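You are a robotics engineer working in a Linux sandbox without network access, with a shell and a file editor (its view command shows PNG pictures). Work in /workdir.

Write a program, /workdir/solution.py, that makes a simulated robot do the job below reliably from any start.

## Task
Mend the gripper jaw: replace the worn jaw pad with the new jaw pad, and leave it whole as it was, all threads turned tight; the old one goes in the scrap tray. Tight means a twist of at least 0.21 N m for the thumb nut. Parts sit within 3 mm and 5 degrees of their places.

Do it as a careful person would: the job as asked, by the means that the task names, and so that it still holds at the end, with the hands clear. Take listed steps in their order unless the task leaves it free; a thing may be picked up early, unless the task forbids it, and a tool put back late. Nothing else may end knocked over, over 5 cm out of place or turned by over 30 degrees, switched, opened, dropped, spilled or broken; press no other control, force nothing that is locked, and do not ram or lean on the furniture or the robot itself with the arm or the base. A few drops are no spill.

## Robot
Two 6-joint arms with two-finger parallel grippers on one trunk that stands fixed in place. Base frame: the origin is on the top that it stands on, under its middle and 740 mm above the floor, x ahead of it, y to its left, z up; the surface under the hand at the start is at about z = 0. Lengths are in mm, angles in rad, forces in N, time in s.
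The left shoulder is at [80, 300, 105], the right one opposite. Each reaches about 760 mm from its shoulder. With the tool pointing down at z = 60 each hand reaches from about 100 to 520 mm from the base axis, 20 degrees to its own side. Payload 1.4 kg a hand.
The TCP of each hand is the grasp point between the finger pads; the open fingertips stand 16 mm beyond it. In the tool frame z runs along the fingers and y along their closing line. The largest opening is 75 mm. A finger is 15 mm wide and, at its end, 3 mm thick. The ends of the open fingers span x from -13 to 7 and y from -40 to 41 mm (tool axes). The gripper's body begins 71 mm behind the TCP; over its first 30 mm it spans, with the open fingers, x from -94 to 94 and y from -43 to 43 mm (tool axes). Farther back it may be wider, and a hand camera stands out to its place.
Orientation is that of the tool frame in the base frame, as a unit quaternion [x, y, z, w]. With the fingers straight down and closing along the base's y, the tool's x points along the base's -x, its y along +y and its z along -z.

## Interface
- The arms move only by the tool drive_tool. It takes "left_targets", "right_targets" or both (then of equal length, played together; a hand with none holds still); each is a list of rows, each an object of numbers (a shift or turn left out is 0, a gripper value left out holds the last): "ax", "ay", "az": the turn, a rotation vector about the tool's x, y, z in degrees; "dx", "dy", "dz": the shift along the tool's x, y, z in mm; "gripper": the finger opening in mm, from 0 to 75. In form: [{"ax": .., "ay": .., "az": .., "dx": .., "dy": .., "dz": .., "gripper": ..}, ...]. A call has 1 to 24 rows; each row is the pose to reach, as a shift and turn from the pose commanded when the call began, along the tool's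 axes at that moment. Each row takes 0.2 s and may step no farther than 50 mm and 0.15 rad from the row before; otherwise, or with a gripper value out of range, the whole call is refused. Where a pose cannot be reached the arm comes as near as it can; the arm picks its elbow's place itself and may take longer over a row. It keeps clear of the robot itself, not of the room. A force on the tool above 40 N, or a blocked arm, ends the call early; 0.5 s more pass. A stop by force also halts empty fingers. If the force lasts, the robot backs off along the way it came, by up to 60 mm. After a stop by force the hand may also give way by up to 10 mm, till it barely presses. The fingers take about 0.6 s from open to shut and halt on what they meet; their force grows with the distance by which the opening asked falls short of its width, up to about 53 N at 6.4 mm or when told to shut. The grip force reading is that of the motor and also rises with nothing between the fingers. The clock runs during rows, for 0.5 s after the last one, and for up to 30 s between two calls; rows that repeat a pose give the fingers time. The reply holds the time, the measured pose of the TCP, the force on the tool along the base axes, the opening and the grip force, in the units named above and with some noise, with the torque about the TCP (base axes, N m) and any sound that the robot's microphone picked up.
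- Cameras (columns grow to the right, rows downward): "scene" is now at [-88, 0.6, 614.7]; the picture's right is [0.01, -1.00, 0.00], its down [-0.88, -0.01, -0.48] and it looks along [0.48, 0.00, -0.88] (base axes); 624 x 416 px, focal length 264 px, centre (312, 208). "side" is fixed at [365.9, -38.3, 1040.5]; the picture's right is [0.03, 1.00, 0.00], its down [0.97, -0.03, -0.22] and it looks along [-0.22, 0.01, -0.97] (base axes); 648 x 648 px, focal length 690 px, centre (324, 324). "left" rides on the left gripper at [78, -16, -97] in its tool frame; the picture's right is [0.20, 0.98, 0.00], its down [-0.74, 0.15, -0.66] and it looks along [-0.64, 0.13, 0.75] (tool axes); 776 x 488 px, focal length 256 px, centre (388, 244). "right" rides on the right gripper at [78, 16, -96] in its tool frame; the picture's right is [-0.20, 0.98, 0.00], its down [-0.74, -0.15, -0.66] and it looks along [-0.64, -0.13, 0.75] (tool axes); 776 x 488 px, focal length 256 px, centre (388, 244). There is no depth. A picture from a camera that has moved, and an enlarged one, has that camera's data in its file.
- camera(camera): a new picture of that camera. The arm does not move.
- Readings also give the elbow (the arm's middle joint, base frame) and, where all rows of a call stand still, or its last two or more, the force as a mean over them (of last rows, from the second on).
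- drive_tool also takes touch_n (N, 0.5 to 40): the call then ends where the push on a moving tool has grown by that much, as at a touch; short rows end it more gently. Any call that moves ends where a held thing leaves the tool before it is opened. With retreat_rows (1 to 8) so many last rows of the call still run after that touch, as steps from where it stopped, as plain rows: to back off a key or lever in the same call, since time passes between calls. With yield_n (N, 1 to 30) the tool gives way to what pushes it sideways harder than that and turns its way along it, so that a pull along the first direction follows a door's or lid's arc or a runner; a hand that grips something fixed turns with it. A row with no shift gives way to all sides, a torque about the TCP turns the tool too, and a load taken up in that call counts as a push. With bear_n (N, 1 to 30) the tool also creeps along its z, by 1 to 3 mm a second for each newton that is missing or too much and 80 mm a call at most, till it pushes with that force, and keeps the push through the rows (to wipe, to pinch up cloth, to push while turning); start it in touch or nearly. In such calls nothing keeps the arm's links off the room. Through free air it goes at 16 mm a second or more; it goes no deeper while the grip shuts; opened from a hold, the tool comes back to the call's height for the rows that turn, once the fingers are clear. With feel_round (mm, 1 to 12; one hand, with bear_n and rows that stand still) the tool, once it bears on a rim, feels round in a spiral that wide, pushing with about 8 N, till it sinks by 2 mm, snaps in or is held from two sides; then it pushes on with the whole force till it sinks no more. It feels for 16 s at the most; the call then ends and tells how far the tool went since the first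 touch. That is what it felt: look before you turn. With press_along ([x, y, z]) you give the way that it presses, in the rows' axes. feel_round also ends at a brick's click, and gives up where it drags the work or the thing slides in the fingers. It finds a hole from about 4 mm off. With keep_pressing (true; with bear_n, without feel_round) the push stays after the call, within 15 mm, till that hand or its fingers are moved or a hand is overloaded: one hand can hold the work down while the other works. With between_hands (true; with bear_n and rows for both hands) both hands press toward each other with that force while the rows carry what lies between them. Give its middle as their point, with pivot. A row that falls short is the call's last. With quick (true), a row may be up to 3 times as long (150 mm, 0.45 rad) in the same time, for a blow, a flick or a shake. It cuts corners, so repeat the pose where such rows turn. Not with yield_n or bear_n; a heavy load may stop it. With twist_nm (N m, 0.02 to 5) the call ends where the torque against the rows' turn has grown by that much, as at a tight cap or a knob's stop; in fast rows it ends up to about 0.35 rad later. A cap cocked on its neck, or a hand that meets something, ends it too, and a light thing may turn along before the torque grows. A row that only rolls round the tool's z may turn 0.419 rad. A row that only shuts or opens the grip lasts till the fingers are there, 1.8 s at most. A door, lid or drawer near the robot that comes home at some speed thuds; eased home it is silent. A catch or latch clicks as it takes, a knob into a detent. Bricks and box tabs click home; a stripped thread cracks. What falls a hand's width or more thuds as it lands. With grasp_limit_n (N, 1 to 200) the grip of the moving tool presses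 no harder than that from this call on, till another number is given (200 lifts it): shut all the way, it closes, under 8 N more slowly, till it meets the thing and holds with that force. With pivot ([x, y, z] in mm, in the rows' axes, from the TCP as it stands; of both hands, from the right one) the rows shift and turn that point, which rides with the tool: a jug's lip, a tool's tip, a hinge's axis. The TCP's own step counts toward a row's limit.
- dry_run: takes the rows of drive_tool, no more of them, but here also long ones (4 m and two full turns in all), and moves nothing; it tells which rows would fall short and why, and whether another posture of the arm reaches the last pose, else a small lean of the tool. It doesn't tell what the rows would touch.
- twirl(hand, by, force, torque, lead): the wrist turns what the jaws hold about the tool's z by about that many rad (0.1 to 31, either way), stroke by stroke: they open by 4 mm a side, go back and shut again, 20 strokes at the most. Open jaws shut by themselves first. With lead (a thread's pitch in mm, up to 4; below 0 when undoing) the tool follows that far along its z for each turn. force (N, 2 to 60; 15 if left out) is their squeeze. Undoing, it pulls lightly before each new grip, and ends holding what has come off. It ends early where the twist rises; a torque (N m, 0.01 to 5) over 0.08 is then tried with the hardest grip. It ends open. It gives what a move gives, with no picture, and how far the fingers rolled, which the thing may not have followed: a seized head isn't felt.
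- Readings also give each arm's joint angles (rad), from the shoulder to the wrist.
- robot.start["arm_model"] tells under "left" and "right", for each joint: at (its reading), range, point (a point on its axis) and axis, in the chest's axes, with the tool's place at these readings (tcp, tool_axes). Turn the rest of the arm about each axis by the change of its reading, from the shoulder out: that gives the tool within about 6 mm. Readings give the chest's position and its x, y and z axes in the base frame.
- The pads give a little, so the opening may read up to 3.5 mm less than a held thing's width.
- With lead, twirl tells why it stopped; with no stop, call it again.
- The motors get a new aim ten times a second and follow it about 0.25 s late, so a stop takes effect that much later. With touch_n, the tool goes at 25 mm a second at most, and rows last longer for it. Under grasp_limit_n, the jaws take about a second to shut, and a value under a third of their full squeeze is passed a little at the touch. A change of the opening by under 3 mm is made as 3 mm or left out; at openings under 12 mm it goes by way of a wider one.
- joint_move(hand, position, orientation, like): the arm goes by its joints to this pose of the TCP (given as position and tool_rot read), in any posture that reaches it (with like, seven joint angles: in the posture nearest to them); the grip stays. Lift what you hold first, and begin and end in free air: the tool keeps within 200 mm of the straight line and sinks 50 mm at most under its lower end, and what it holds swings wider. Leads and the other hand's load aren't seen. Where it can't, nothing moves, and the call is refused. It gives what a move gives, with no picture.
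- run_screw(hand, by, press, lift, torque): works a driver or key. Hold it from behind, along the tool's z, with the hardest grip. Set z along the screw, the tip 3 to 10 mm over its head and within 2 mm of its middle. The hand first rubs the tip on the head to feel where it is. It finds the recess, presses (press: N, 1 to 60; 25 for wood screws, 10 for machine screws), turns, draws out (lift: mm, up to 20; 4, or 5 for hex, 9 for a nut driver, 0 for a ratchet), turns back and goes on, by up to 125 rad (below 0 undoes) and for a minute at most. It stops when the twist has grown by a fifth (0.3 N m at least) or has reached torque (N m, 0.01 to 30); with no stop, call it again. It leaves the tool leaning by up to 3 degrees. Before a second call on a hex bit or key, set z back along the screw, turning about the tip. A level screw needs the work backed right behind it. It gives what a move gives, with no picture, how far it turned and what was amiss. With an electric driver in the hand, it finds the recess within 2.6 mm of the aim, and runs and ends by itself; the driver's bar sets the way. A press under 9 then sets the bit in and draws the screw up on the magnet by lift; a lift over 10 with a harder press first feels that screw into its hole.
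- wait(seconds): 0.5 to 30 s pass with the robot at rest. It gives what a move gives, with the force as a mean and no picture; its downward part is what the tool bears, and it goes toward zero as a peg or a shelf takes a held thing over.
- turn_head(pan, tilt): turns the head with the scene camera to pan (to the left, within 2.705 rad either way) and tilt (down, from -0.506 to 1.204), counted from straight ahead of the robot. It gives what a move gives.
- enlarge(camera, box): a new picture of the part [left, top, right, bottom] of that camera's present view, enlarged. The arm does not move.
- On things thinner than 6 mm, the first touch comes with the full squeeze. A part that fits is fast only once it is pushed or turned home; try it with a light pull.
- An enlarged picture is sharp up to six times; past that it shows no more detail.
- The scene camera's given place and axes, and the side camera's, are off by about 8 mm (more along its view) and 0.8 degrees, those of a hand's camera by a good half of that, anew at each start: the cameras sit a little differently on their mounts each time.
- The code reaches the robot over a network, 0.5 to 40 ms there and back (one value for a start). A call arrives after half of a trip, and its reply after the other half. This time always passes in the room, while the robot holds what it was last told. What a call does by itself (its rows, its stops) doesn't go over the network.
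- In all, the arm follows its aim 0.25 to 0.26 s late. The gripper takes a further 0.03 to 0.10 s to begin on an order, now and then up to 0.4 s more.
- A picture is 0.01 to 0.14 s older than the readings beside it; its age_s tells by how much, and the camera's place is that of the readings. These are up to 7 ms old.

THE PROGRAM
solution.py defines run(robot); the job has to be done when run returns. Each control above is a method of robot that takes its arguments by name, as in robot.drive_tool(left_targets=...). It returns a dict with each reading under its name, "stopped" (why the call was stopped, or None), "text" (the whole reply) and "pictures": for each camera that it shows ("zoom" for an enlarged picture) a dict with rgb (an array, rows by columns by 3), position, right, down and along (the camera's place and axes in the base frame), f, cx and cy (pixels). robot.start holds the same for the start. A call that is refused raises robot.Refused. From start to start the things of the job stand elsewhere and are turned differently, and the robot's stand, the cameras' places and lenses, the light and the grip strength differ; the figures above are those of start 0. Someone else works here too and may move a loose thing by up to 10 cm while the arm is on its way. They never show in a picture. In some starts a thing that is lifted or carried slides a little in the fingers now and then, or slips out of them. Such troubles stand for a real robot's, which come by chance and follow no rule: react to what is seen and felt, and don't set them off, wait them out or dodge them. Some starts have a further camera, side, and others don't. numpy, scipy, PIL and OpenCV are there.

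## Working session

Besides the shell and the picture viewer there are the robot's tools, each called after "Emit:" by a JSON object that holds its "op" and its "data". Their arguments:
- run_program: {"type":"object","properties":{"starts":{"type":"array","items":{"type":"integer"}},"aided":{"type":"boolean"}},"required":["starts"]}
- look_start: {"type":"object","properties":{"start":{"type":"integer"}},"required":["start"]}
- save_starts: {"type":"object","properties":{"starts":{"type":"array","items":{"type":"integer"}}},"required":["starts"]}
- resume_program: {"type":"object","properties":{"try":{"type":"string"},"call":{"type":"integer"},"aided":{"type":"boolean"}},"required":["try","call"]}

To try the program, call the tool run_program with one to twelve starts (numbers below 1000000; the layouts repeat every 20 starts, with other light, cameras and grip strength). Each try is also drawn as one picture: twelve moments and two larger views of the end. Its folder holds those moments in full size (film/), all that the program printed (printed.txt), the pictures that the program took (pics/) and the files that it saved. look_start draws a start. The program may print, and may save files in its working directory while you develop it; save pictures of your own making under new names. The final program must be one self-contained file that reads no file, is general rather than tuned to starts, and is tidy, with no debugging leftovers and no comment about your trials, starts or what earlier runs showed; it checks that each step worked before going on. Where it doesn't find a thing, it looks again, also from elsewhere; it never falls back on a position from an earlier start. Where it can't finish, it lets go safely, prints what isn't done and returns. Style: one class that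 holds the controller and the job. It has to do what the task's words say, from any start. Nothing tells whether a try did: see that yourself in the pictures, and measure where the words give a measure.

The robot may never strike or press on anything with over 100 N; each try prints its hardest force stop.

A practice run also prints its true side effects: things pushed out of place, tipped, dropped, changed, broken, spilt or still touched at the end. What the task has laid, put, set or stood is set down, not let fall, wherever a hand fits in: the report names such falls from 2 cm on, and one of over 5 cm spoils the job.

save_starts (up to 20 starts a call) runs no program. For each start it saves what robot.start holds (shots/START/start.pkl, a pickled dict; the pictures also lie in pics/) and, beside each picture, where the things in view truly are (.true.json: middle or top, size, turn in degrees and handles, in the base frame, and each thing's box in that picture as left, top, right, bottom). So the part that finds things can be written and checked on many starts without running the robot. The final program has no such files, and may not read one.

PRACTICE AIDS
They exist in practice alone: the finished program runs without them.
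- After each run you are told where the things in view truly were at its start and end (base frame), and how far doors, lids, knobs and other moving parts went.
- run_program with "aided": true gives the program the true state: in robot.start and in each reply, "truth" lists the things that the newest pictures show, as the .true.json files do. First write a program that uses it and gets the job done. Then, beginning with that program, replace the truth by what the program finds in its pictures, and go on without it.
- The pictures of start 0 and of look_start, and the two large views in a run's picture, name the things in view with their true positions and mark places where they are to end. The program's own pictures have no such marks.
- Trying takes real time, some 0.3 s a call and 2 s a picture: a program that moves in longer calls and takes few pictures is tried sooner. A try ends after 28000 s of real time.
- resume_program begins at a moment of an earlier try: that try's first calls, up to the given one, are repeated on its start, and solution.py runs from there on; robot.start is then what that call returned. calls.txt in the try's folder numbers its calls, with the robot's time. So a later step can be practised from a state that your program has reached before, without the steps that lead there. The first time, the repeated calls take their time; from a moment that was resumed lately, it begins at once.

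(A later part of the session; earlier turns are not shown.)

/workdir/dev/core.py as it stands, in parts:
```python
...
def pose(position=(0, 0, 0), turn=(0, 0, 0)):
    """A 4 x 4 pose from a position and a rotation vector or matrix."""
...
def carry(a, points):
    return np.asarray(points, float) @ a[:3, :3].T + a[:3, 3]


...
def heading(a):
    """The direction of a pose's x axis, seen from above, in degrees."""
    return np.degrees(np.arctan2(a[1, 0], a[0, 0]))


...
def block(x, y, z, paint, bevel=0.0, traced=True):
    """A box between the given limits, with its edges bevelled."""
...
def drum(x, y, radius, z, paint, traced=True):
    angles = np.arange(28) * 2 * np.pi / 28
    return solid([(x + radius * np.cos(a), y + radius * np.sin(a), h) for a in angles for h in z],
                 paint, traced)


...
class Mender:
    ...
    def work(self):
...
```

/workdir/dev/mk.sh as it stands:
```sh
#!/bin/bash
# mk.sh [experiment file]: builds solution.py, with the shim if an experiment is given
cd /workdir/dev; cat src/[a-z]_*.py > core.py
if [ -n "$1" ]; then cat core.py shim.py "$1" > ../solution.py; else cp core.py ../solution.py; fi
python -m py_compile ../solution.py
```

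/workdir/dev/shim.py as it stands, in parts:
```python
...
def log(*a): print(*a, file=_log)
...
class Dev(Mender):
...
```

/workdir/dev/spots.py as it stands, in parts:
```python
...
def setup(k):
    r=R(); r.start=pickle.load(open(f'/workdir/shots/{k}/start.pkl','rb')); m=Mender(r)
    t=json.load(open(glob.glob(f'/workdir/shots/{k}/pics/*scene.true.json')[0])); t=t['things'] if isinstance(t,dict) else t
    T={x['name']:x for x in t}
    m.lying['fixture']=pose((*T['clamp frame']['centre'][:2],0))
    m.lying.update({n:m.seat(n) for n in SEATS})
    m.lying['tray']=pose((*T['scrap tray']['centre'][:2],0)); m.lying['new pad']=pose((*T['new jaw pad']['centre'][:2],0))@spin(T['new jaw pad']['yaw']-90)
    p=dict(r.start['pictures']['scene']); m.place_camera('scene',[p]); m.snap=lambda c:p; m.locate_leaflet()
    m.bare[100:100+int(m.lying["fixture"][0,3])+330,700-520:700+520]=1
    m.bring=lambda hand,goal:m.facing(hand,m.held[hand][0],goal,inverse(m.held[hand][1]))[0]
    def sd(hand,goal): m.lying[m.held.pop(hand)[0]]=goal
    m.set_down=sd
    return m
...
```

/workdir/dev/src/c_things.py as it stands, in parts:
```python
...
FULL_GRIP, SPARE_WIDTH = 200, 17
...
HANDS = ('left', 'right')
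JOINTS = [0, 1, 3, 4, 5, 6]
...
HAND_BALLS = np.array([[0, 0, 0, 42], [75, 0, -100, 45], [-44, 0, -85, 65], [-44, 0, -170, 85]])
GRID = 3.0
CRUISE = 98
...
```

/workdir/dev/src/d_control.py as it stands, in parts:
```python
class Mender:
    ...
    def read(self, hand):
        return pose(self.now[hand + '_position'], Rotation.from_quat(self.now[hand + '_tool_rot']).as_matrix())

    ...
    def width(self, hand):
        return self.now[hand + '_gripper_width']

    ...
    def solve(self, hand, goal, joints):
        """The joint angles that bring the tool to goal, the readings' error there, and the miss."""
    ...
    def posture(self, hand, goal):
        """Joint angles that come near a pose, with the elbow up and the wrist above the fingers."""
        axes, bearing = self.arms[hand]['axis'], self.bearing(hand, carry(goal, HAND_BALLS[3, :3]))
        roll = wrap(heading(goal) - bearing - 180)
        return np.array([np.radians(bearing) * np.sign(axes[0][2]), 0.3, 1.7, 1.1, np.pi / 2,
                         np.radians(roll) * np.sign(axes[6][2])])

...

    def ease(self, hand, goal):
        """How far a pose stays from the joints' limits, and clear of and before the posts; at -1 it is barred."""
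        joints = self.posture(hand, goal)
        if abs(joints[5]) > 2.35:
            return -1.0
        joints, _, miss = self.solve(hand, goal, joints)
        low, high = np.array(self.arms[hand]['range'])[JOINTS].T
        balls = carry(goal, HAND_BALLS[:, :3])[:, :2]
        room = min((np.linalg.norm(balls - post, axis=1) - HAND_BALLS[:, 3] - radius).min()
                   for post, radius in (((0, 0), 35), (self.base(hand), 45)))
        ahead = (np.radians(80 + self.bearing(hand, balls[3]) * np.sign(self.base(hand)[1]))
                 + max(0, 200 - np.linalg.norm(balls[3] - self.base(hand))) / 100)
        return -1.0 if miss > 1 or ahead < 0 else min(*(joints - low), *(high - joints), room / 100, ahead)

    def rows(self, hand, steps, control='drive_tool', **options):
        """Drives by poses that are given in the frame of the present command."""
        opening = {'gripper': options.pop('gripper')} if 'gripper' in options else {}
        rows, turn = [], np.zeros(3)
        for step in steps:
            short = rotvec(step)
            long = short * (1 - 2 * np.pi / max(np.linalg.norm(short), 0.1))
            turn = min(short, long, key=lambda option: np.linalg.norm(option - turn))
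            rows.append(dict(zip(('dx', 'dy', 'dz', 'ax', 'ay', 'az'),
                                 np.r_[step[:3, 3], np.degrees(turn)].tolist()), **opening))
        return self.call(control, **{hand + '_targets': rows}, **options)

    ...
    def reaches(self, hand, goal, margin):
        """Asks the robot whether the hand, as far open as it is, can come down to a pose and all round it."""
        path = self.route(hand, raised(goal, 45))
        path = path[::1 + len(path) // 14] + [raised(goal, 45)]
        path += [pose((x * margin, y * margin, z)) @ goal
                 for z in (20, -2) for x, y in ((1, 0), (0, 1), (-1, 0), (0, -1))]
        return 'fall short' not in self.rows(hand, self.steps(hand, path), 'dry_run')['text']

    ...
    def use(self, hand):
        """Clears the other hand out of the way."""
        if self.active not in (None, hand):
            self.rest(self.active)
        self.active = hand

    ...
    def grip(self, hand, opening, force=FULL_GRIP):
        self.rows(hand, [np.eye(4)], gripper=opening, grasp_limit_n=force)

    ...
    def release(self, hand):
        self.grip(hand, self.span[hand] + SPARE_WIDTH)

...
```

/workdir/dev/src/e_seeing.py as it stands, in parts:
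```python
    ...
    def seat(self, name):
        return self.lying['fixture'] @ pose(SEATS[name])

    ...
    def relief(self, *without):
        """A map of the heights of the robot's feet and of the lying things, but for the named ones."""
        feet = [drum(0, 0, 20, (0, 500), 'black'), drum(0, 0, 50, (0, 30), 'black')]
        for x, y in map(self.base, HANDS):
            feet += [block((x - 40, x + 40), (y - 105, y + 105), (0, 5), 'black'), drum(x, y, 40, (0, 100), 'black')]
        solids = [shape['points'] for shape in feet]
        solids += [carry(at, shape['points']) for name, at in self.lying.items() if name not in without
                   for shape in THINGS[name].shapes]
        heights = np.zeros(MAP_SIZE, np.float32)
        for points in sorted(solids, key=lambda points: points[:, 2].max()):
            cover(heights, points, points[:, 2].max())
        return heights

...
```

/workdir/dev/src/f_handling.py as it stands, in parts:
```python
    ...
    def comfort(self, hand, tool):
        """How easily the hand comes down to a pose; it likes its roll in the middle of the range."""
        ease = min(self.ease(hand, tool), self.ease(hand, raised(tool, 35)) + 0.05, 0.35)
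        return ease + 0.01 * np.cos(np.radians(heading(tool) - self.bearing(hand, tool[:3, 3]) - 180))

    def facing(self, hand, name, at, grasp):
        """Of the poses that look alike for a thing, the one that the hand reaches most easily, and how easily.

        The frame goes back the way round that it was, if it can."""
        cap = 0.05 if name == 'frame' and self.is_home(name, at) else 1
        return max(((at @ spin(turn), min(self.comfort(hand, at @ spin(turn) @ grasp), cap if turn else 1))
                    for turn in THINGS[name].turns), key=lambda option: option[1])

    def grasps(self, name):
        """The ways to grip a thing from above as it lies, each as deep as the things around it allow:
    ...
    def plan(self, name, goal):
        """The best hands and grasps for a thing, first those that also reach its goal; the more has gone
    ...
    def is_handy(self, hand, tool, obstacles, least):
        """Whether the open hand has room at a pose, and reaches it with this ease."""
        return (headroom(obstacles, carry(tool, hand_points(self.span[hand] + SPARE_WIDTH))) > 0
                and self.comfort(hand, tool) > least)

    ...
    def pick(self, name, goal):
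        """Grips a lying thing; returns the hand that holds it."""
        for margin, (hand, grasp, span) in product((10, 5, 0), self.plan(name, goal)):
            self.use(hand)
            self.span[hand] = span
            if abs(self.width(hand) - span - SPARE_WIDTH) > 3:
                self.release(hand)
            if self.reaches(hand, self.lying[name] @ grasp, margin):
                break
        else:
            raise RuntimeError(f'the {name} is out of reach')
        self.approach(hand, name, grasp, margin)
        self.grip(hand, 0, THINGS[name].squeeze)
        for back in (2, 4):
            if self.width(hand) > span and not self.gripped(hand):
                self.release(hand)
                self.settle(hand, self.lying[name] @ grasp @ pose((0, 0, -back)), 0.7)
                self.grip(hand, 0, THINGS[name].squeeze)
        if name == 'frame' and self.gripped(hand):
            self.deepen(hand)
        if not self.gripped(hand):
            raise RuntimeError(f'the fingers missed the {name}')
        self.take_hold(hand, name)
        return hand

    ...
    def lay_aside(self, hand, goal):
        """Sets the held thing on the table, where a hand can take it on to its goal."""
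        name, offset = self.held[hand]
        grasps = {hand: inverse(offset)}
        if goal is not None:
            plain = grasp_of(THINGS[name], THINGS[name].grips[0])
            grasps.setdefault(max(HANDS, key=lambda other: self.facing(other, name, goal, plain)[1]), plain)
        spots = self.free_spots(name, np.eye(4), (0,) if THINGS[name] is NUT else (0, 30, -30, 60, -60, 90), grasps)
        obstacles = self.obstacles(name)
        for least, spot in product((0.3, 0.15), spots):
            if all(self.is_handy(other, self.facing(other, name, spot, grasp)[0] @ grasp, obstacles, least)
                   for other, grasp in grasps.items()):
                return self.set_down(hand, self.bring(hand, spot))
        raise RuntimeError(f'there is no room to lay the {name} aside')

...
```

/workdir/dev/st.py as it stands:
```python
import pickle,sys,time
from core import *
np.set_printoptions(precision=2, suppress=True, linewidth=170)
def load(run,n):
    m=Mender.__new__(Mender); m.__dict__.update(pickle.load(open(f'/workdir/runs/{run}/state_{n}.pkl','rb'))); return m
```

```bash
cd /workdir/dev; python - <<'E'
def sub(f,a,b):
    s=open('src/'+f).read(); assert s.count(a)==1,(f,a,s.count(a)); open('src/'+f,'w').write(s.replace(a,b))
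s=open('src/d_control.py').read()
a=s.index('    def ease('); b=s.index('    def rows(')
s=s[:a]+'''    def ease(self, hand, goal):
        """How far a pose stays from the joints' limits, the head's post and the arm's foot; at -1 it is barred."""
        joints = self.posture(hand, goal)
        if abs(joints[5]) > 2.35:
            return -1.0
        joints, _, miss = self.solve(hand, goal, joints)
        low, high = np.array(self.arms[hand]['range'])[JOINTS].T
        base, balls, radii = self.base(hand), carry(goal, HAND_BALLS[:, :3])[:, :2], HAND_BALLS[:, 3]
        post = min(*np.linalg.norm(balls - POST, axis=1) - radii - 30,
                   *np.linalg.norm(np.linspace(base, balls[3], 12) - POST, axis=1) - 85)
        foot = min(*np.linalg.norm(balls - base, axis=1) - radii - 45,
                   np.linalg.norm(np.maximum(np.abs(balls[0] - base) - FOOT, 0)) - 32)
        return -1.0 if miss > 1 or post < 0 else min(*(joints - low), *(high - joints), post / 100, foot / 100)

'''+s[b:]
open('src/d_control.py','w').write(s)
sub('c_things.py','''GRID = 3.0''','''POST, FOOT = (-15, 0), (40, 105)
GRID = 3.0''')
sub('e_seeing.py','''        for x, y in map(self.base, HANDS):
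            feet += [block((x - 40, x + 40), (y - 105, y + 105), (0, 5), 'black'), drum(x, y, 40, (0, 100), 'black')]
''','''        for base in map(self.base, HANDS):
            feet += [block(*zip(base - FOOT, base + FOOT), (0, 5), 'black'), drum(*base, 40, (0, 100), 'black')]
''')
sub('f_handling.py','[:40]]','[:60]]')
sub('f_handling.py','''        for margin, (hand, grasp, span) in product((10, 5, 0), self.plan(name, goal)):
            self.use(hand)
            self.span[hand] = span
            if abs(self.width(hand) - span - SPARE_WIDTH) > 3:
                self.release(hand)
''','''        for (margin, spare), (hand, grasp, span) in product(((10, SPARE_WIDTH), (10, 9), (5, 9), (0, 9)),
                                                            self.plan(name, goal)):
            self.use(hand)
            self.span[hand] = span
            if abs(self.width(hand) - span - spare) > 3:
                self.grip(hand, span + spare)
''')
E
./mk.sh; python - <<'E'
from st import *
m=load('034_start205',394)
for dx in (0,-8,8):
    m.lying['new pad']=pose((dx,0,0))@m.lying['new pad']
    t=time.time(); P=m.plan('new pad',m.seat('new pad')); print(len(P),time.time()-t, m.lying['new pad'][:2,3])
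    print(' '.join(f"{h[0]}x{(m.lying['new pad']@g)[0,3]:.0f}/{np.degrees(np.arcsin(g[1,2])):.0f}/{np.degrees(np.arcsin(g[0,2])):.0f}/{heading(m.lying['new pad']@g):.0f}:{m.comfort(h,m.lying['new pad']@g):.2f}" for h,g,s in P))
    m.lying['new pad']=pose((-dx,0,0))@m.lying['new pad']
E
```

```text
60 3.768700122833252 [ 64.06 163.56]
rx64/0/-0/-160:0.14 lx64/-0/0/20:-0.00 lx64/0/-0/-160:-0.01 lx63/10/0/20:0.00 rx63/10/-14/-163:0.13 lx63/10/-0/-160:-0.00 lx61/20/0/20:0.01 lx66/-10/0/20:-0.01 lx66/-10/-0/-160:-0.01 lx67/-20/0/20:-0.01 lx67/-20/-0/-160:-0.02 rx65/0/-14/-160:0.31 lx68/-28/0/20:-0.02 rx67/-20/0/20:-0.03 rx67/-10/-14/-158:0.35 lx61/20/-0/-160:-0.05 rx66/-10/-0/-160:-0.07 lx65/-0/-14/20:0.03 rx69/-20/-13/-155:0.26 rx70/-20/-13/25:0.07 lx65/0/-14/-160:0.02 lx63/10/-14/-163:0.03 lx67/-10/-14/22:0.02 lx60/20/-13/-165:0.04 lx67/-10/-14/-158:0.01 lx27/-0/0/20:0.13 lx70/-20/-13/25:0.01 lx69/-20/-13/-155:0.00 lx26/10/0/20:0.14 lx29/-10/0/20:0.13 rx99/10/-0/-160:0.20 lx61/10/14/22:-0.02 rx29/-10/-0/-160:0.10 lx24/20/0/20:0.13 lx30/-20/0/20:0.12 lx59/20/13/25:-0.01 lx72/-28/-12/27:0.00 lx27/0/-0/-160:0.05 rx103/-10/0/20:0.04 lx63/-0/14/20:-0.08 rx72/-28/-12/27:-0.03 lx32/-28/0/20:0.05 lx29/-10/-0/-160:-0.01 lx30/-20/-0/-160:0.01 rx96/20/-0/-160:0.04 lx28/0/-14/-160:0.15 rx102/0/-14/-160:0.35 lx26/-0/14/20:0.10 lx31/-10/-14/-158:0.14 rx100/10/-14/-163:0.35 rx104/-10/-14/-158:0.32 rx31/-10/-14/-158:0.26 lx24/10/14/22:0.11 rx28/0/-14/-160:0.08 rx101/0/-0/-160:-0.08 lx26/10/-0/-160:-0.08 lx33/-20/-13/-155:0.13 lx22/20/13/25:0.12 rx30/-20/-0/-160:-0.06 rx33/-20/-13/-155:0.35
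60 3.716156244277954 [ 56.06 163.56]
rx56/0/-0/-160:0.14 lx56/-0/0/20:-0.00 lx55/10/0/20:0.00 lx55/10/-0/-160:-0.00 lx53/20/0/20:0.01 lx58/-10/0/20:-0.01 lx56/0/-0/-160:-0.03 lx58/-10/-0/-160:-0.01 lx59/-20/0/20:-0.01 lx59/-20/-0/-160:-0.02 rx57/0/-14/-160:0.26 rx58/-10/-0/-160:-0.05 lx60/-28/0/20:-0.02 rx55/10/-14/-163:0.07 rx62/-20/-13/25:0.09 rx59/-10/-14/-158:0.35 rx61/-20/-13/-155:0.28 lx57/0/-14/-160:0.02 lx57/-0/-14/20:0.01 lx55/10/-14/-163:0.03 lx59/-10/-14/22:0.02 lx52/20/-13/-165:0.04 lx59/-10/-14/-158:0.01 lx19/-0/0/20:0.13 lx53/20/-0/-160:-0.11 lx62/-20/-13/25:0.01 lx18/10/0/20:0.14 lx21/-10/0/20:0.13 lx61/-20/-13/-155:0.00 lx53/10/14/22:-0.02 rx91/10/-0/-160:0.19 lx55/-0/14/20:-0.05 lx16/20/0/20:0.14 lx22/-20/0/20:0.12 lx51/20/13/25:-0.01 lx64/-28/-12/27:0.01 rx21/-10/-0/-160:0.09 lx19/0/-0/-160:0.04 rx64/-28/-12/27:-0.01 rx95/-10/0/20:0.03 lx24/-28/0/20:0.05 lx21/-10/-0/-160:-0.03 rx93/0/-0/-160:-0.04 lx22/-20/-0/-160:-0.03 lx20/0/-14/-160:0.15 rx94/0/-14/-160:0.35 lx18/-0/14/20:0.10 lx23/-10/-14/-158:0.14 rx22/-20/-0/-160:-0.04 rx96/-10/-14/-158:0.34 rx92/10/-14/-163:0.30 rx23/-10/-14/-158:0.21 lx16/10/14/22:0.11 rx96/-10/-14/22:0.10 lx25/-20/-13/-155:0.13 lx14/20/13/25:0.12 rx25/-20/-13/-155:0.35 lx25/-20/-13/25:0.15 rx89/20/-13/-165:0.11 lx27/-28/-12/27:0.14
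60 3.0491783618927 [ 72.06 163.56]
rx72/0/-0/-160:0.13 rx71/10/-0/-160:0.05 rx71/10/-14/-163:0.19 lx72/-0/0/20:-0.00 lx72/0/-0/-160:-0.01 lx71/10/0/20:0.00 lx71/10/-0/-160:-0.00 lx69/20/0/20:0.01 lx74/-10/0/20:-0.01 lx74/-10/-0/-160:-0.01 lx69/20/-0/-160:0.00 lx75/-20/0/20:-0.01 lx75/-20/-0/-160:-0.02 rx73/0/-14/-160:0.35 lx76/-28/0/20:-0.02 rx75/-20/0/20:-0.04 rx75/-10/-14/-158:0.35 lx73/-0/-14/20:0.03 rx77/-20/-13/-155:0.24 lx73/0/-14/-160:0.02 lx71/10/-14/-163:0.03 rx78/-20/-13/25:0.05 lx75/-10/-14/22:0.02 lx68/20/-13/-165:0.04 rx74/-10/-0/-160:-0.10 rx75/-10/-14/22:0.02 lx75/-10/-14/-158:0.01 lx35/-0/0/20:0.13 lx78/-20/-13/25:0.01 lx77/-20/-13/-155:0.00 lx37/-10/0/20:0.13 lx34/10/0/20:0.12 rx107/10/-0/-160:0.20 lx69/10/14/22:-0.02 lx38/-20/0/20:0.12 lx35/0/-0/-160:0.05 rx37/-10/-0/-160:0.09 lx67/20/13/25:-0.01 lx80/-28/-12/27:0.00 lx32/20/0/20:0.10 rx35/0/-0/-160:0.01 rx104/20/-0/-160:0.09 lx37/-10/-0/-160:0.02 lx38/-20/-0/-160:0.05 rx111/-10/0/20:0.03 lx40/-28/0/20:0.06 lx68/28/-0/-160:-0.17 rx80/-28/-12/27:-0.05 lx34/10/-0/-160:-0.02 lx71/-0/14/20:-0.12 lx36/0/-14/-160:0.15 rx110/0/-14/-160:0.35 rx36/0/-14/-160:0.14 lx34/-0/14/20:0.10 lx39/-10/-14/-158:0.14 rx108/10/-14/-163:0.35 rx112/-10/-14/-158:0.31 rx39/-10/-14/-158:0.30 lx34/10/-14/-163:0.11 lx32/10/14/22:0.11
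```

```bash
cd /workdir/dev; python - <<'E'
def sub(f,a,b):
    s=open('src/'+f).read(); assert s.count(a)==1,(f,a,s.count(a)); open('src/'+f,'w').write(s.replace(a,b))
sub('d_control.py','''        base, balls, radii = self.base(hand), carry(goal, HAND_BALLS[:, :3])[:, :2], HAND_BALLS[:, 3]
        post = min(*np.linalg.norm(balls - POST, axis=1) - radii - 30,
                   *np.linalg.norm(np.linspace(base, balls[3], 12) - POST, axis=1) - 85)
''','''        balls, radii = carry(goal, HAND_BALLS[:, :3])[:, :2], HAND_BALLS[:, 3]
        post = min(*np.linalg.norm(balls - POST, axis=1) - radii - 30,
                   *np.linalg.norm(np.linspace(self.base(hand), balls[3], 12) - POST, axis=1) - 85)
        base = self.base('left' if goal[1, 3] > 0 else 'right')
''')
sub('d_control.py',"the head's post and the arm's foot;","the head's post and the arms' feet;")
E
cat > x20.py <<'E'
def run(robot):
    K = int(os.getcwd().split('start')[-1]); s = Dev(robot); s.short = True; s.limit = 1900; s.chance = 0.9
    if K % 20 != 5:
        s.drops = {'new pad': 2}; s.rolled = 2
    try: s.work()
    except TimeoutError: log('TIME LIMIT')
    except Exception: log(traceback.format_exc()); raise
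    log('END', s.tr)
E
./mk.sh x20.py; python - <<'E'
from st import *
m=load('034_start205',394)
P=m.plan('new pad',m.seat('new pad'))
print(' '.join(f"{h[0]}x{(m.lying['new pad']@g)[0,3]:.0f}/{np.degrees(np.arcsin(g[1,2])):.0f}/{np.degrees(np.arcsin(g[0,2])):.0f}/{heading(m.lying['new pad']@g):.0f}:{m.comfort(h,m.lying['new pad']@g):.2f}" for h,g,s in P))
E
(python spots.py 0 1 2 3 4 5 6 7 8 9 > /tmp/s1.txt &); python spots.py 10 11 12 13 14 15 16 17 18 19 > /tmp/s2.txt; sleep 5; cat /tmp/s1.txt /tmp/s2.txt
```

```text
lx64/-0/0/20:-0.00 rx64/0/-0/-160:-0.00 lx64/0/-0/-160:-0.01 lx63/10/0/20:0.00 lx63/10/-0/-160:-0.00 lx61/20/0/20:0.01 lx66/-10/0/20:-0.01 lx66/-10/-0/-160:-0.01 lx67/-20/0/20:-0.01 lx67/-20/-0/-160:-0.02 lx68/-28/0/20:-0.02 rx67/-20/0/20:-0.03 lx61/20/-0/-160:-0.05 rx66/-10/-0/-160:-0.07 lx65/-0/-14/20:0.03 lx65/0/-14/-160:0.02 rx63/10/-14/-163:0.03 lx63/10/-14/-163:0.03 rx65/0/-14/-160:0.03 lx67/-10/-14/22:0.02 lx60/20/-13/-165:0.04 lx67/-10/-14/-158:0.01 rx67/-10/-14/-158:0.02 lx27/-0/0/20:0.13 lx70/-20/-13/25:0.01 lx69/-20/-13/-155:0.00 lx26/10/0/20:0.14 lx29/-10/0/20:0.13 rx69/-20/-13/-155:0.01 rx70/-20/-13/25:0.00 lx61/10/14/22:-0.02 lx24/20/0/20:0.13 lx30/-20/0/20:0.12 lx59/20/13/25:-0.01 lx72/-28/-12/27:0.00 lx27/0/-0/-160:0.05 lx63/-0/14/20:-0.08 rx72/-28/-12/27:-0.03 rx29/-10/-0/-160:0.00 lx32/-28/0/20:0.05 lx29/-10/-0/-160:-0.01 lx30/-20/-0/-160:0.01 lx28/0/-14/-160:0.15 lx26/-0/14/20:0.10 lx31/-10/-14/-158:0.14 rx31/-10/-14/-158:0.15 lx24/10/14/22:0.11 rx28/0/-14/-160:0.08 lx26/10/-0/-160:-0.08 lx33/-20/-13/-155:0.13 lx22/20/13/25:0.12 rx30/-20/-0/-160:-0.06 rx33/-20/-13/-155:0.14 lx33/-20/-13/25:0.15 lx26/10/-14/-163:0.07 lx35/-28/-12/27:0.14 rx101/0/-0/-160:-0.13 rx35/-28/-12/27:0.07 lx101/-0/0/20:-0.14 lx101/0/-0/-160:-0.14
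10 [250. -30.] [397.11  69.91] l [150. 140.] 60 e0.36 | r [ 150. -140.] 120 e0.36 | r [160.   0.] 0 e0.36 | w:r g-0,22 s0 e0.36/0.35 | n:l g2,22 s10 e0.36/0.36 | f:r g-0,19 s0 e0.36/0.36 | l:l g0,20 s0 e0.36/0.35 | r:r g0,20 s0 e0.36/0.36 29s
11 [200. -80.] [385.98 -32.82] l [110. 120.] 60 e0.36 | r [ 100. -120.] 120 e0.36 | r [ 310. -380.] 180 e0.35 | w:r g-0,22 s0 e0.36/0.35 | n:l g0,22 s0 e0.24/0.17 | f:r g-0,21 s0 e0.35/0.36 | l:l g0,20 s0 e0.36/0.35 | r:r g0,20 s0 e0.36/0.36 30s
12 [300.  20.] [493.44  28.16] l [270. 220.] 60 e0.36 | r [ 200. -160.] 120 e0.36 | l [190.   0.] 0 e0.36 | w:r g-2,24 s10 e0.36/0.35 | n:l g-0,22 s0 e0.36/0.29 | f:l g0,19 s0 e0.36/0.29 | l:l g0,20 s0 e0.36/0.35 | r:r g0,20 s0 e0.36/0.35 20s
13 [300. -80.] [ 487.11 -144.91] l [230. 120.] 30 e0.36 | r [ 220. -260.] 150 e0.36 | r [ 190. -100.] 0 e0.36 | w:r g-0,22 s0 e0.36/0.35 | n:l g2,22 s10 e0.35/0.29 | f:r g-0,19 s0 e0.36/0.36 | l:l g0,20 s0 e0.36/0.30 | r:r g0,20 s0 e0.36/0.36 20s
14 [300.  20.] [445.11 -75.91] l [210. 200.] 90 e0.36 | r [ 200. -160.] 120 e0.36 | l [190.  20.] 0 e0.36 | w:r g-2,24 s10 e0.36/0.35 | n:l g-0,22 s0 e0.35/0.29 | f:l g0,19 s0 e0.36/0.29 | l:l g0,20 s0 e0.36/0.35 | r:r g0,20 s0 e0.36/0.35 29s
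15 [250.  70.] [454.98 152.82] l [240. 280.] 120 e0.36 | r [ 150. -120.] 150 e0.36 | l [150. 100.] 0 e0.36 | w:r g-2,24 s10 e0.36/0.35 | n:l g-0,22 s0 e0.36/0.36 | f:l g0,19 s0 e0.36/0.36 | l:l g0,20 s0 e0.36/0.36 | r:r g0,20 s0 e0.36/0.34 17s
16 [300. -80.] [445.44  76.16] l [200. 100.] 30 e0.36 | r [ 220. -260.] 150 e0.36 | r [190. -80.] 0 e0.36 | w:r g-0,22 s0 e0.36/0.35 | n:l g-3,22 s20 e0.34/0.36 | f:r g-0,19 s0 e0.36/0.36 | l:l g0,20 s0 e0.36/0.30 | r:r g0,20 s0 e0.36/0.36 16s
17 [300.  20.] [406.11  20.09] l [200. 180.] 90 e0.36 | r [ 200. -160.] 120 e0.36 | l [190.  20.] 0 e0.36 | w:r g-2,24 s10 e0.36/0.35 | n:l g-0,22 s0 e0.36/0.29 | f:l g0,19 s0 e0.36/0.29 | l:l g0,20 s0 e0.36/0.35 | r:r g0,20 s0 e0.36/0.35 17s
18 [250. -30.] [484.  39.] l [150. 140.] 60 e0.36 | r [ 150. -140.] 120 e0.36 | r [160.   0.] 0 e0.36 | w:r g-0,22 s0 e0.36/0.35 | n:l g-2,22 s10 e0.36/0.36 | f:r g-0,19 s0 e0.36/0.36 | l:l g0,20 s0 e0.36/0.35 | r:r g0,20 s0 e0.36/0.36 16s
19 [250. -30.] [364.11 -12.91] l [150. 140.] 60 e0.36 | r [ 150. -140.] 120 e0.36 | r [160.   0.] 0 e0.36 | w:r g-0,22 s0 e0.36/0.35 | n:l g2,22 s10 e0.36/0.36 | f:r g-0,19 s0 e0.36/0.36 | l:l g0,20 s0 e0.36/0.35 | r:r g0,20 s0 e0.36/0.36 16s
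```

```bash
cd /workdir/dev; cat /tmp/s1.txt; python - <<'E'
def sub(f,a,b):
    s=open('src/'+f).read(); assert s.count(a)==1,(f,a,s.count(a)); open('src/'+f,'w').write(s.replace(a,b))
sub('f_handling.py','''            if all(self.is_handy(other, self.facing(other, name, spot, grasp)[0] @ grasp, obstacles, least)
                   for other, grasp in grasps.items()):
''','''            tools = {other: self.facing(other, name, spot, grasp)[0] @ grasp for other, grasp in grasps.items()}
            if (all(self.is_handy(other, tool, obstacles, least) for other, tool in tools.items())
                    and self.reaches(hand, tools[hand], 10)):
''')
E
sed -i 's/m.set_down=sd/m.set_down=sd; m.reaches=lambda *a:True/' spots.py; ./mk.sh x20.py; python spots.py 5
```

```text
0 [250. -30.] [343.11   3.91] l [150. 140.] 60 e0.36 | r [ 150. -140.] 120 e0.36 | r [160.   0.] 0 e0.36 | w:r g-0,22 s0 e0.36/0.35 | n:l g-2,22 s10 e0.36/0.36 | f:r g-0,19 s0 e0.36/0.36 | l:l g0,20 s0 e0.36/0.35 | r:r g0,20 s0 e0.36/0.36 15s
1 [300.  20.] [445.11  86.09] l [170. 160.] 0 e0.36 | r [ 200. -160.] 120 e0.36 | l [190.   0.] 0 e0.36 | w:r g-2,24 s10 e0.36/0.35 | n:l g0,22 s0 e0.36/0.29 | f:l g0,19 s0 e0.36/0.29 | l:l g0,20 s0 e0.36/0.35 | r:r g0,20 s0 e0.36/0.35 15s
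2 [250. -30.] [ 478.11 -140.09] l [150. 140.] 60 e0.36 | r [ 150. -140.] 120 e0.36 | r [160.   0.] 0 e0.36 | w:r g-0,22 s0 e0.36/0.35 | n:l g2,22 s10 e0.35/0.36 | f:r g-0,19 s0 e0.36/0.36 | l:l g0,20 s0 e0.36/0.35 | r:r g0,20 s0 e0.36/0.36 25s
3 [250. -30.] [472.11 -68.09] l [150. 140.] 60 e0.36 | r [ 150. -140.] 120 e0.36 | r [160.   0.] 0 e0.36 | w:r g-0,22 s0 e0.36/0.35 | n:l g-2,22 s10 e0.36/0.36 | f:r g-0,19 s0 e0.36/0.36 | l:l g0,20 s0 e0.36/0.35 | r:r g0,20 s0 e0.36/0.36 30s
4 [300.  20.] [448.11 -47.09] l [210. 200.] 90 e0.36 | r [ 200. -160.] 120 e0.36 | l [190.  20.] 0 e0.36 | w:r g-2,24 s10 e0.36/0.35 | n:l g0,22 s0 e0.36/0.29 | f:l g0,19 s0 e0.36/0.29 | l:l g0,20 s0 e0.36/0.35 | r:r g0,20 s0 e0.36/0.35 19s
5 [250.  70.] [361.44 112.84] l [240. 300.] 30 e0.35 | r [ 150. -120.] 150 e0.36 | l [160.  40.] 0 e0.36 | w:r g-2,24 s10 e0.36/0.35 | n:l g-0,22 s0 e-0.02/0.36 | f:l g0,19 s0 e0.36/0.36 | l:l g0,20 s0 e0.35/0.36 | r:r g0,20 s0 e0.36/0.34 16s
6 [300. -80.] [532.11 -38.09] l [200.  60.] 30 e0.36 | r [ 220. -260.] 150 e0.36 | r [ 190. -100.] 0 e0.36 | w:r g-0,22 s0 e0.36/0.35 | n:l g-2,22 s10 e0.33/0.29 | f:r g-0,19 s0 e0.36/0.36 | l:l g0,20 s0 e0.36/0.30 | r:r g0,20 s0 e0.36/0.36 24s
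7 [200.  70.] [421.11 129.91] l [240. 280.] 120 e0.36 | r [ 110. -120.] 120 e0.36 | l [350.  60.] 0 e0.36 | w:r g-2,24 s10 e0.36/0.35 | n:l g-2,22 s10 e0.36/0.27 | f:l g0,19 s0 e0.36/0.36 | l:l g0,20 s0 e0.36/0.36 | r:r g0,20 s0 e0.36/0.35 24s
8 [250. -80.] [466.44 -94.16] l [150. 100.] 30 e0.36 | r [ 150. -140.] 120 e0.36 | r [ 400. -180.] 0 e0.35 | w:r g-0,22 s0 e0.36/0.35 | n:l g-2,22 s10 e0.26/0.36 | f:r g-0,19 s0 e0.35/0.36 | l:l g0,20 s0 e0.36/0.33 | r:r g0,20 s0 e0.36/0.36 37s
9 [300. 120.] [493.98 117.18] l [270. 320.] 90 e0.36 | r [200. -60.] 150 e0.36 | l [190. 120.] 0 e0.36 | w:r g-4,24 s20 e0.36/0.35 | n:l g2,22 s10 e0.35/0.28 | f:l g0,19 s0 e0.36/0.36 | l:l g0,20 s0 e0.36/0.36 | r:l g0,20 s0 e0.36/0.32 21s
5 [250.  70.] [361.44 112.84] l [240. 300.] 30 e0.35 | r [ 150. -120.] 150 e0.36 | l [160.  40.] 0 e0.36 | w:r g-2,24 s10 e0.36/0.35 | n:l g-0,22 s0 e-0.02/0.36 | f:l g0,19 s0 e0.36/0.36 | l:l g0,20 s0 e0.35/0.36 | r:r g0,20 s0 e0.36/0.34 24s
```

Emit:
{"op": "run_program", "data": {"starts": [305,325,345,365,300,304,312,316,319,311,309,313], "aided": true}}

```text
start 305: the program ran to its end; ended at 900 s after 711 calls; force stops 0; side effects: none; picture: runs/036_start305/film.png
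truly, at the start (base frame, mm): new jaw pad middle [72.0, 165.0, 13.0], turned -160.0 degrees; clamp frame middle [250.0, 70.0, 38.0], turned -90.0 degrees; thumb nut middle [250.0, 160.0, 55.0], turned -90.0 degrees; thumb nut middle [250.0, -20.0, 55.0], turned -90.0 degrees; worn jaw pad middle [250.0, 70.0, 42.0], turned -90.0 degrees; jaw scrap top [260.0, -220.0, 4.0], turned -90.0 degrees; scrap tray middle [260.0, -220.0, 18.0], turned -90.0 degrees; leaflet middle [468.0, 127.0, 133.0], turned -77.0 degrees; folding rule middle [620.0, -410.0, 17.0], turned -97.0 degrees; marker pen middle [620.0, 540.0, 9.0], turned -75.0 degrees
truly, at the end (base frame, mm): new jaw pad middle [251.0, 71.0, 42.0], turned -90.0 degrees; clamp frame middle [251.0, 70.0, 38.0], turned -90.0 degrees; thumb nut middle [250.0, 160.0, 62.0], turned -25.0 degrees; thumb nut middle [250.0, -20.0, 62.0], turned -121.0 degrees; worn jaw pad middle [261.0, -220.0, 17.0], turned -90.0 degrees; jaw scrap top [260.0, -220.0, 4.0], turned -90.0 degrees; scrap tray middle [260.0, -220.0, 18.0], turned -90.0 degrees; leaflet middle [468.0, 127.0, 133.0], turned -77.0 degrees; folding rule middle [620.0, -410.0, 17.0], turned -97.0 degrees; marker pen middle [620.0, 540.0, 9.0], turned -75.0 degrees
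Mishap: the worn pad is not where it was put.
Mishap: the frame has slipped out of the fingers.
The jaw is mended.

start 325: the program ran to its end; ended at 873 s after 658 calls; force stops 0; side effects: none; picture: runs/036_start325/film.png
truly, at the start (base frame, mm): new jaw pad middle [72.0, 165.0, 13.0], turned -160.0 degrees; clamp frame middle [250.0, 70.0, 38.0], turned -90.0 degrees; thumb nut middle [250.0, 160.0, 55.0], turned -90.0 degrees; thumb nut middle [250.0, -20.0, 55.0], turned -90.0 degrees; worn jaw pad middle [250.0, 70.0, 42.0], turned -90.0 degrees; jaw scrap top [260.0, -220.0, 4.0], turned -90.0 degrees; scrap tray middle [260.0, -220.0, 18.0], turned -90.0 degrees; leaflet middle [468.0, 127.0, 133.0], turned -77.0 degrees; folding rule middle [620.0, -410.0, 17.0], turned -97.0 degrees; marker pen middle [620.0, 540.0, 9.0], turned -75.0 degrees
truly, at the end (base frame, mm): new jaw pad middle [250.0, 70.0, 42.0], turned -90.0 degrees; clamp frame middle [251.0, 70.0, 38.0], turned -90.0 degrees; thumb nut middle [250.0, 160.0, 62.0], turned -143.0 degrees; thumb nut middle [250.0, -20.0, 62.0], turned -118.0 degrees; worn jaw pad middle [260.0, -221.0, 17.0], turned -90.0 degrees; jaw scrap top [260.0, -220.0, 4.0], turned -90.0 degrees; scrap tray middle [260.0, -220.0, 18.0], turned -90.0 degrees; folding rule middle [620.0, -410.0, 17.0], turned -97.0 degrees; leaflet middle [468.0, 127.0, 133.0], turned -77.0 degrees; marker pen middle [620.0, 540.0, 9.0], turned -75.0 degrees
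Mishap: the worn pad is not where it was put.
Mishap: the new pad is not where it was.
The jaw is mended.

start 345: the program ran to its end; ended at 1212 s after 958 calls; force stops 0; side effects: none; picture: runs/036_start345/film.png
truly, at the start (base frame, mm): new jaw pad middle [72.0, 165.0, 13.0], turned -160.0 degrees; clamp frame middle [250.0, 70.0, 38.0], turned -90.0 degrees; thumb nut middle [250.0, 160.0, 55.0], turned -90.0 degrees; thumb nut middle [250.0, -20.0, 55.0], turned -90.0 degrees; worn jaw pad middle [250.0, 70.0, 42.0], turned -90.0 degrees; jaw scrap top [260.0, -220.0, 4.0], turned -90.0 degrees; scrap tray middle [260.0, -220.0, 18.0], turned -90.0 degrees; leaflet middle [468.0, 127.0, 133.0], turned -77.0 degrees; folding rule middle [620.0, -410.0, 17.0], turned -97.0 degrees; marker pen middle [620.0, 540.0, 9.0], turned -75.0 degrees
truly, at the end (base frame, mm): new jaw pad middle [250.0, 70.0, 42.0], turned -90.0 degrees; clamp frame middle [250.0, 69.0, 38.0], turned -90.0 degrees; thumb nut middle [250.0, 160.0, 62.0], turned -169.0 degrees; thumb nut middle [250.0, -20.0, 62.0], turned -15.0 degrees; worn jaw pad middle [264.0, -219.0, 17.0], turned -89.0 degrees; jaw scrap top [260.0, -221.0, 4.0], turned -90.0 degrees; scrap tray middle [260.0, -221.0, 18.0], turned -90.0 degrees; leaflet middle [468.0, 127.0, 133.0], turned -77.0 degrees; folding rule middle [620.0, -410.0, 17.0], turned -97.0 degrees; marker pen middle [620.0, 540.0, 9.0], turned -75.0 degrees
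Mishap: the worn pad did not come down on its place.
Mishap: the worn pad did not come down on its place.
Mishap: the worn pad is not where it was put.
Mishap: the new pad lies too near the robot for this grip.
Mishap: the new pad lies too near the robot for this grip.
Mishap: the way with the frame was cut short.
Mishap: the right nut is not where it was.
The jaw is mended.

start 365: the program ran to its end; ended at 1134 s after 863 calls; force stops 0; side effects: none; picture: runs/036_start365/film.png
truly, at the start (base frame, mm): new jaw pad middle [72.0, 165.0, 13.0], turned -160.0 degrees; clamp frame middle [250.0, 70.0, 38.0], turned -90.0 degrees; thumb nut middle [250.0, 160.0, 55.0], turned -90.0 degrees; thumb nut middle [250.0, -20.0, 55.0], turned -90.0 degrees; worn jaw pad middle [250.0, 70.0, 42.0], turned -90.0 degrees; jaw scrap top [260.0, -220.0, 4.0], turned -90.0 degrees; scrap tray middle [260.0, -220.0, 18.0], turned -90.0 degrees; leaflet middle [468.0, 127.0, 133.0], turned -77.0 degrees; folding rule middle [620.0, -410.0, 17.0], turned -97.0 degrees; marker pen middle [620.0, 540.0, 9.0], turned -75.0 degrees
truly, at the end (base frame, mm): new jaw pad middle [251.0, 70.0, 42.0], turned 90.0 degrees; clamp frame middle [251.0, 70.0, 38.0], turned -90.0 degrees; thumb nut middle [250.0, 160.0, 62.0], turned -14.0 degrees; thumb nut middle [250.0, -20.0, 62.0], turned 65.0 degrees; worn jaw pad middle [263.0, -220.0, 17.0], turned -89.0 degrees; jaw scrap top [260.0, -220.0, 4.0], turned -90.0 degrees; scrap tray middle [260.0, -220.0, 18.0], turned -90.0 degrees; leaflet middle [468.0, 127.0, 133.0], turned -77.0 degrees; folding rule middle [620.0, -410.0, 17.0], turned -97.0 degrees; marker pen middle [620.0, 540.0, 9.0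], turned -75.0 degrees
Mishap: the worn pad is not where it was put.
Mishap: the right nut has slipped out of the fingers.
Mishap: the right nut is not where it was.
The jaw is mended.

start 300: the program ran to its end; ended at 1598 s after 1191 calls; force stops 0; side effects: none; picture: runs/036_start300/film.png
truly, at the start (base frame, mm): new jaw pad middle [252.0, 298.0, 13.0], turned -57.0 degrees; clamp frame middle [250.0, -30.0, 38.0], turned -90.0 degrees; thumb nut middle [250.0, 60.0, 55.0], turned -90.0 degrees; thumb nut middle [250.0, -120.0, 55.0], turned -90.0 degrees; worn jaw pad middle [250.0, -30.0, 42.0], turned -90.0 degrees; jaw scrap top [260.0, -320.0, 4.0], turned -90.0 degrees; scrap tray middle [260.0, -320.0, 18.0], turned -90.0 degrees; marker pen middle [620.0, 440.0, 9.0], turned -75.0 degrees; leaflet middle [455.0, 8.0, 133.0], turned -86.0 degrees; folding rule middle [620.0, -510.0, 17.0], turned -97.0 degrees
truly, at the end (base frame, mm): new jaw pad middle [251.0, -30.0, 42.0], turned -90.0 degrees; clamp frame middle [251.0, -29.0, 38.0], turned -90.0 degrees; thumb nut middle [250.0, 60.0, 62.0], turned -36.0 degrees; thumb nut middle [250.0, -120.0, 62.0], turned 45.0 degrees; worn jaw pad middle [250.0, -325.0, 17.0], turned 95.0 degrees; jaw scrap top [248.0, -325.0, 4.0], turned -86.0 degrees; scrap tray middle [248.0, -325.0, 18.0], turned -86.0 degrees; folding rule middle [620.0, -510.0, 17.0], turned -97.0 degrees; marker pen middle [620.0, 440.0, 9.0], turned -75.0 degrees
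Mishap: the frame has slipped out of the fingers.
Mishap: TEST ROLLED DROP.
Mishap: TEST ROLLED DROP.
Mishap: the frame is not where it was.
Mishap: the frame is not where it was.
Mishap: the frame is not where it was.
Mishap: the frame is not where it was.
The jaw is mended.

start 304: the program ran to its end; ended at 1284 s after 942 calls; force stops 0; side effects: none; picture: runs/036_start304/film.png
truly, at the start (base frame, mm): new jaw pad middle [265.0, 325.0, 13.0], turned 172.0 degrees; clamp frame middle [300.0, 20.0, 38.0], turned -90.0 degrees; thumb nut middle [300.0, 110.0, 55.0], turned -90.0 degrees; thumb nut middle [300.0, -70.0, 55.0], turned -90.0 degrees; worn jaw pad middle [300.0, 20.0, 42.0], turned -90.0 degrees; jaw scrap top [310.0, -270.0, 4.0], turned -90.0 degrees; scrap tray middle [310.0, -270.0, 18.0], turned -90.0 degrees; leaflet middle [536.0, -52.0, 133.0], turned -82.0 degrees; folding rule middle [670.0, -460.0, 17.0], turned -97.0 degrees; marker pen middle [670.0, 490.0, 9.0], turned -75.0 degrees
truly, at the end (base frame, mm): new jaw pad middle [300.0, 21.0, 42.0], turned -90.0 degrees; clamp frame middle [300.0, 20.0, 38.0], turned -90.0 degrees; thumb nut middle [300.0, 110.0, 62.0], turned -48.0 degrees; thumb nut middle [300.0, -70.0, 62.0], turned 135.0 degrees; worn jaw pad middle [313.0, -270.0, 17.0], turned -90.0 degrees; jaw scrap top [310.0, -270.0, 4.0], turned -90.0 degrees; scrap tray middle [310.0, -270.0, 18.0], turned -90.0 degrees
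Mishap: TEST ROLLED DROP.
Mishap: TEST ROLLED DROP.
Mishap: the new pad has slipped out of the fingers.
The jaw is mended.

start 312: the program ran to its end; ended at 1133 s after 847 calls; force stops 0; side effects: none; picture: runs/036_start312/film.png
truly, at the start (base frame, mm): new jaw pad middle [194.0, 197.0, 13.0], turned -89.0 degrees; clamp frame middle [300.0, 20.0, 38.0], turned -90.0 degrees; thumb nut middle [300.0, 110.0, 55.0], turned -90.0 degrees; thumb nut middle [300.0, -70.0, 55.0], turned -90.0 degrees; worn jaw pad middle [300.0, 20.0, 42.0], turned -90.0 degrees; jaw scrap top [310.0, -270.0, 4.0], turned -90.0 degrees; scrap tray middle [310.0, -270.0, 18.0], turned -90.0 degrees; folding rule middle [670.0, -460.0, 17.0], turned -97.0 degrees; leaflet middle [583.0, 2.0, 133.0], turned -105.0 degrees; marker pen middle [670.0, 490.0, 9.0], turned -75.0 degrees
truly, at the end (base frame, mm): new jaw pad middle [301.0, 20.0, 42.0], turned -90.0 degrees; clamp frame middle [300.0, 21.0, 38.0], turned -90.0 degrees; thumb nut middle [300.0, 110.0, 62.0], turned -115.0 degrees; thumb nut middle [300.0, -70.0, 62.0], turned -172.0 degrees; worn jaw pad middle [312.0, -271.0, 17.0], turned -89.0 degrees; jaw scrap top [310.0, -270.0, 4.0], turned -90.0 degrees; scrap tray middle [310.0, -270.0, 18.0], turned -90.0 degrees
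Mishap: TEST ROLLED DROP.
Mishap: TEST ROLLED DROP.
Mishap: the right nut is not where it was.
The jaw is mended.

start 316: the program ran to its end; ended at 943 s after 705 calls; force stops 0; side effects: none; picture: runs/036_start316/film.png
truly, at the start (base frame, mm): new jaw pad middle [271.0, 207.0, 13.0], turned -23.0 degrees; clamp frame middle [300.0, -80.0, 38.0], turned -90.0 degrees; thumb nut middle [300.0, 10.0, 55.0], turned -90.0 degrees; thumb nut middle [300.0, -170.0, 55.0], turned -90.0 degrees; worn jaw pad middle [300.0, -80.0, 42.0], turned -90.0 degrees; jaw scrap top [310.0, -370.0, 4.0], turned -90.0 degrees; scrap tray middle [310.0, -370.0, 18.0], turned -90.0 degrees; leaflet middle [549.0, 40.0, 133.0], turned -100.0 degrees; marker pen middle [670.0, 390.0, 9.0], turned -75.0 degrees; folding rule middle [670.0, -560.0, 17.0], turned -97.0 degrees
truly, at the end (base frame, mm): new jaw pad middle [300.0, -80.0, 42.0], turned -90.0 degrees; clamp frame middle [300.0, -81.0, 38.0], turned -90.0 degrees; thumb nut middle [300.0, 10.0, 62.0], turned -63.0 degrees; thumb nut middle [300.0, -170.0, 62.0], turned -32.0 degrees; worn jaw pad middle [311.0, -370.0, 17.0], turned 89.0 degrees; jaw scrap top [310.0, -370.0, 4.0], turned -90.0 degrees; scrap tray middle [310.0, -370.0, 18.0], turned -90.0 degrees
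Mishap: TEST ROLLED DROP.
Mishap: TEST ROLLED DROP.
The jaw is mended.

start 319: the program ran to its end; ended at 1265 s after 990 calls; force stops 0; side effects: none; picture: runs/036_start319/film.png
truly, at the start (base frame, mm): new jaw pad middle [248.0, 248.0, 13.0], turned 133.0 degrees; clamp frame middle [250.0, -30.0, 38.0], turned -90.0 degrees; thumb nut middle [250.0, 60.0, 55.0], turned -90.0 degrees; thumb nut middle [250.0, -120.0, 55.0], turned -90.0 degrees; worn jaw pad middle [250.0, -30.0, 42.0], turned -90.0 degrees; jaw scrap top [260.0, -320.0, 4.0], turned -90.0 degrees; scrap tray middle [260.0, -320.0, 18.0], turned -90.0 degrees; marker pen middle [620.0, 440.0, 9.0], turned -75.0 degrees; leaflet middle [457.0, -24.0, 133.0], turned -93.0 degrees; folding rule middle [620.0, -510.0, 17.0], turned -97.0 degrees
truly, at the end (base frame, mm): new jaw pad middle [251.0, -29.0, 42.0], turned 90.0 degrees; clamp frame middle [250.0, -30.0, 38.0], turned -90.0 degrees; thumb nut middle [250.0, 60.0, 62.0], turned -74.0 degrees; thumb nut middle [250.0, -120.0, 62.0], turned 39.0 degrees; worn jaw pad middle [262.0, -320.0, 17.0], turned 90.0 degrees; jaw scrap top [260.0, -320.0, 4.0], turned -90.0 degrees; scrap tray middle [260.0, -320.0, 18.0], turned -90.0 degrees; folding rule middle [620.0, -510.0, 17.0], turned -97.0 degrees; marker pen middle [620.0, 440.0, 9.0], turned -75.0 degrees
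Mishap: TEST ROLLED DROP.
Mishap: TEST ROLLED DROP.
Mishap: there is no room to lay the new pad aside.
Mishap: there is no room to lay the new pad aside.
The jaw is mended.

start 311: the program ran to its end; ended at 1136 s after 846 calls; force stops 0; side effects: none; picture: runs/036_start311/film.png
truly, at the start (base frame, mm): new jaw pad middle [168.0, 210.0, 13.0], turned 59.0 degrees; clamp frame middle [200.0, -80.0, 38.0], turned -90.0 degrees; thumb nut middle [200.0, 10.0, 55.0], turned -90.0 degrees; thumb nut middle [200.0, -170.0, 55.0], turned -90.0 degrees; worn jaw pad middle [200.0, -80.0, 42.0], turned -90.0 degrees; jaw scrap top [210.0, -370.0, 4.0], turned -90.0 degrees; scrap tray middle [210.0, -370.0, 18.0], turned -90.0 degrees; marker pen middle [570.0, 390.0, 9.0], turned -75.0 degrees; leaflet middle [496.0, -71.0, 133.0], turned -109.0 degrees; folding rule middle [570.0, -560.0, 17.0], turned -97.0 degrees
truly, at the end (base frame, mm): new jaw pad middle [200.0, -80.0, 42.0], turned -90.0 degrees; clamp frame middle [200.0, -81.0, 38.0], turned -90.0 degrees; thumb nut middle [200.0, 10.0, 62.0], turned -98.0 degrees; thumb nut middle [200.0, -170.0, 62.0], turned -47.0 degrees; worn jaw pad middle [210.0, -371.0, 17.0], turned 90.0 degrees; jaw scrap top [210.0, -370.0, 4.0], turned -90.0 degrees; scrap tray middle [210.0, -370.0, 18.0], turned -90.0 degrees; folding rule middle [570.0, -560.0, 17.0], turned -97.0 degrees; marker pen middle [570.0, 390.0, 9.0], turned -75.0 degrees
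Mishap: TEST ROLLED DROP.
Mishap: TEST ROLLED DROP.
Mishap: the new pad was stopped on its way down.
Mishap: the new pad was stopped on its way down.
Mishap: the new pad has slipped out of the fingers.
The jaw is mended.

start 309: the program ran to its end; ended at 1026 s after 764 calls; force stops 0; side effects: none; picture: runs/036_start309/film.png
truly, at the start (base frame, mm): new jaw pad middle [189.0, 351.0, 13.0], turned 102.0 degrees; clamp frame middle [300.0, 120.0, 38.0], turned -90.0 degrees; thumb nut middle [300.0, 210.0, 55.0], turned -90.0 degrees; thumb nut middle [300.0, 30.0, 55.0], turned -90.0 degrees; worn jaw pad middle [300.0, 120.0, 42.0], turned -90.0 degrees; jaw scrap top [310.0, -170.0, 4.0], turned -90.0 degrees; scrap tray middle [310.0, -170.0, 18.0], turned -90.0 degrees; leaflet middle [588.0, 84.0, 133.0], turned -105.0 degrees; folding rule middle [670.0, -360.0, 17.0], turned -97.0 degrees; marker pen middle [670.0, 590.0, 9.0], turned -75.0 degrees
truly, at the end (base frame, mm): new jaw pad middle [300.0, 120.0, 42.0], turned -90.0 degrees; clamp frame middle [300.0, 121.0, 38.0], turned -90.0 degrees; thumb nut middle [300.0, 210.0, 62.0], turned 28.0 degrees; thumb nut middle [300.0, 30.0, 62.0], turned 97.0 degrees; worn jaw pad middle [314.0, -179.0, 17.0], turned -90.0 degrees; jaw scrap top [310.0, -170.0, 4.0], turned -90.0 degrees; scrap tray middle [310.0, -170.0, 18.0], turned -90.0 degrees
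Mishap: TEST ROLLED DROP.
Mishap: TEST ROLLED DROP.
The jaw is mended.

start 313: the program ran to its end; ended at 1360 s after 918 calls; force stops 0; side effects: none; picture: runs/036_start313/film.png
truly, at the start (base frame, mm): new jaw pad middle [135.0, 64.0, 13.0], turned 10.0 degrees; clamp frame middle [300.0, -80.0, 38.0], turned -90.0 degrees; thumb nut middle [300.0, 10.0, 55.0], turned -90.0 degrees; thumb nut middle [300.0, -170.0, 55.0], turned -90.0 degrees; worn jaw pad middle [300.0, -80.0, 42.0], turned -90.0 degrees; jaw scrap top [310.0, -370.0, 4.0], turned -90.0 degrees; scrap tray middle [310.0, -370.0, 18.0], turned -90.0 degrees; leaflet middle [580.0, -153.0, 133.0], turned -97.0 degrees; marker pen middle [670.0, 390.0, 9.0], turned -75.0 degrees; folding rule middle [670.0, -560.0, 17.0], turned -97.0 degrees
truly, at the end (base frame, mm): new jaw pad middle [317.0, 134.0, 13.0], turned -30.0 degrees; clamp frame middle [126.0, -120.0, 5.0], turned 178.0 degrees; thumb nut middle [240.0, 115.0, 12.0], turned 121.0 degrees; thumb nut middle [205.0, -182.0, 12.0], turned -64.0 degrees; worn jaw pad middle [310.0, -371.0, 17.0], turned 90.0 degrees; jaw scrap top [310.0, -370.0, 4.0], turned -90.0 degrees; scrap tray middle [310.0, -370.0, 18.0], turned -90.0 degrees
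Mishap: TEST ROLLED DROP.
Mishap: the new pad lies too near the robot for this grip.
Mishap: the new pad lies too near the robot for this grip.
Mishap: the new pad lies too near the robot for this grip.
Stopped: the job makes no headway. Not done: new pad home; frame home; left nut home; right nut home
```

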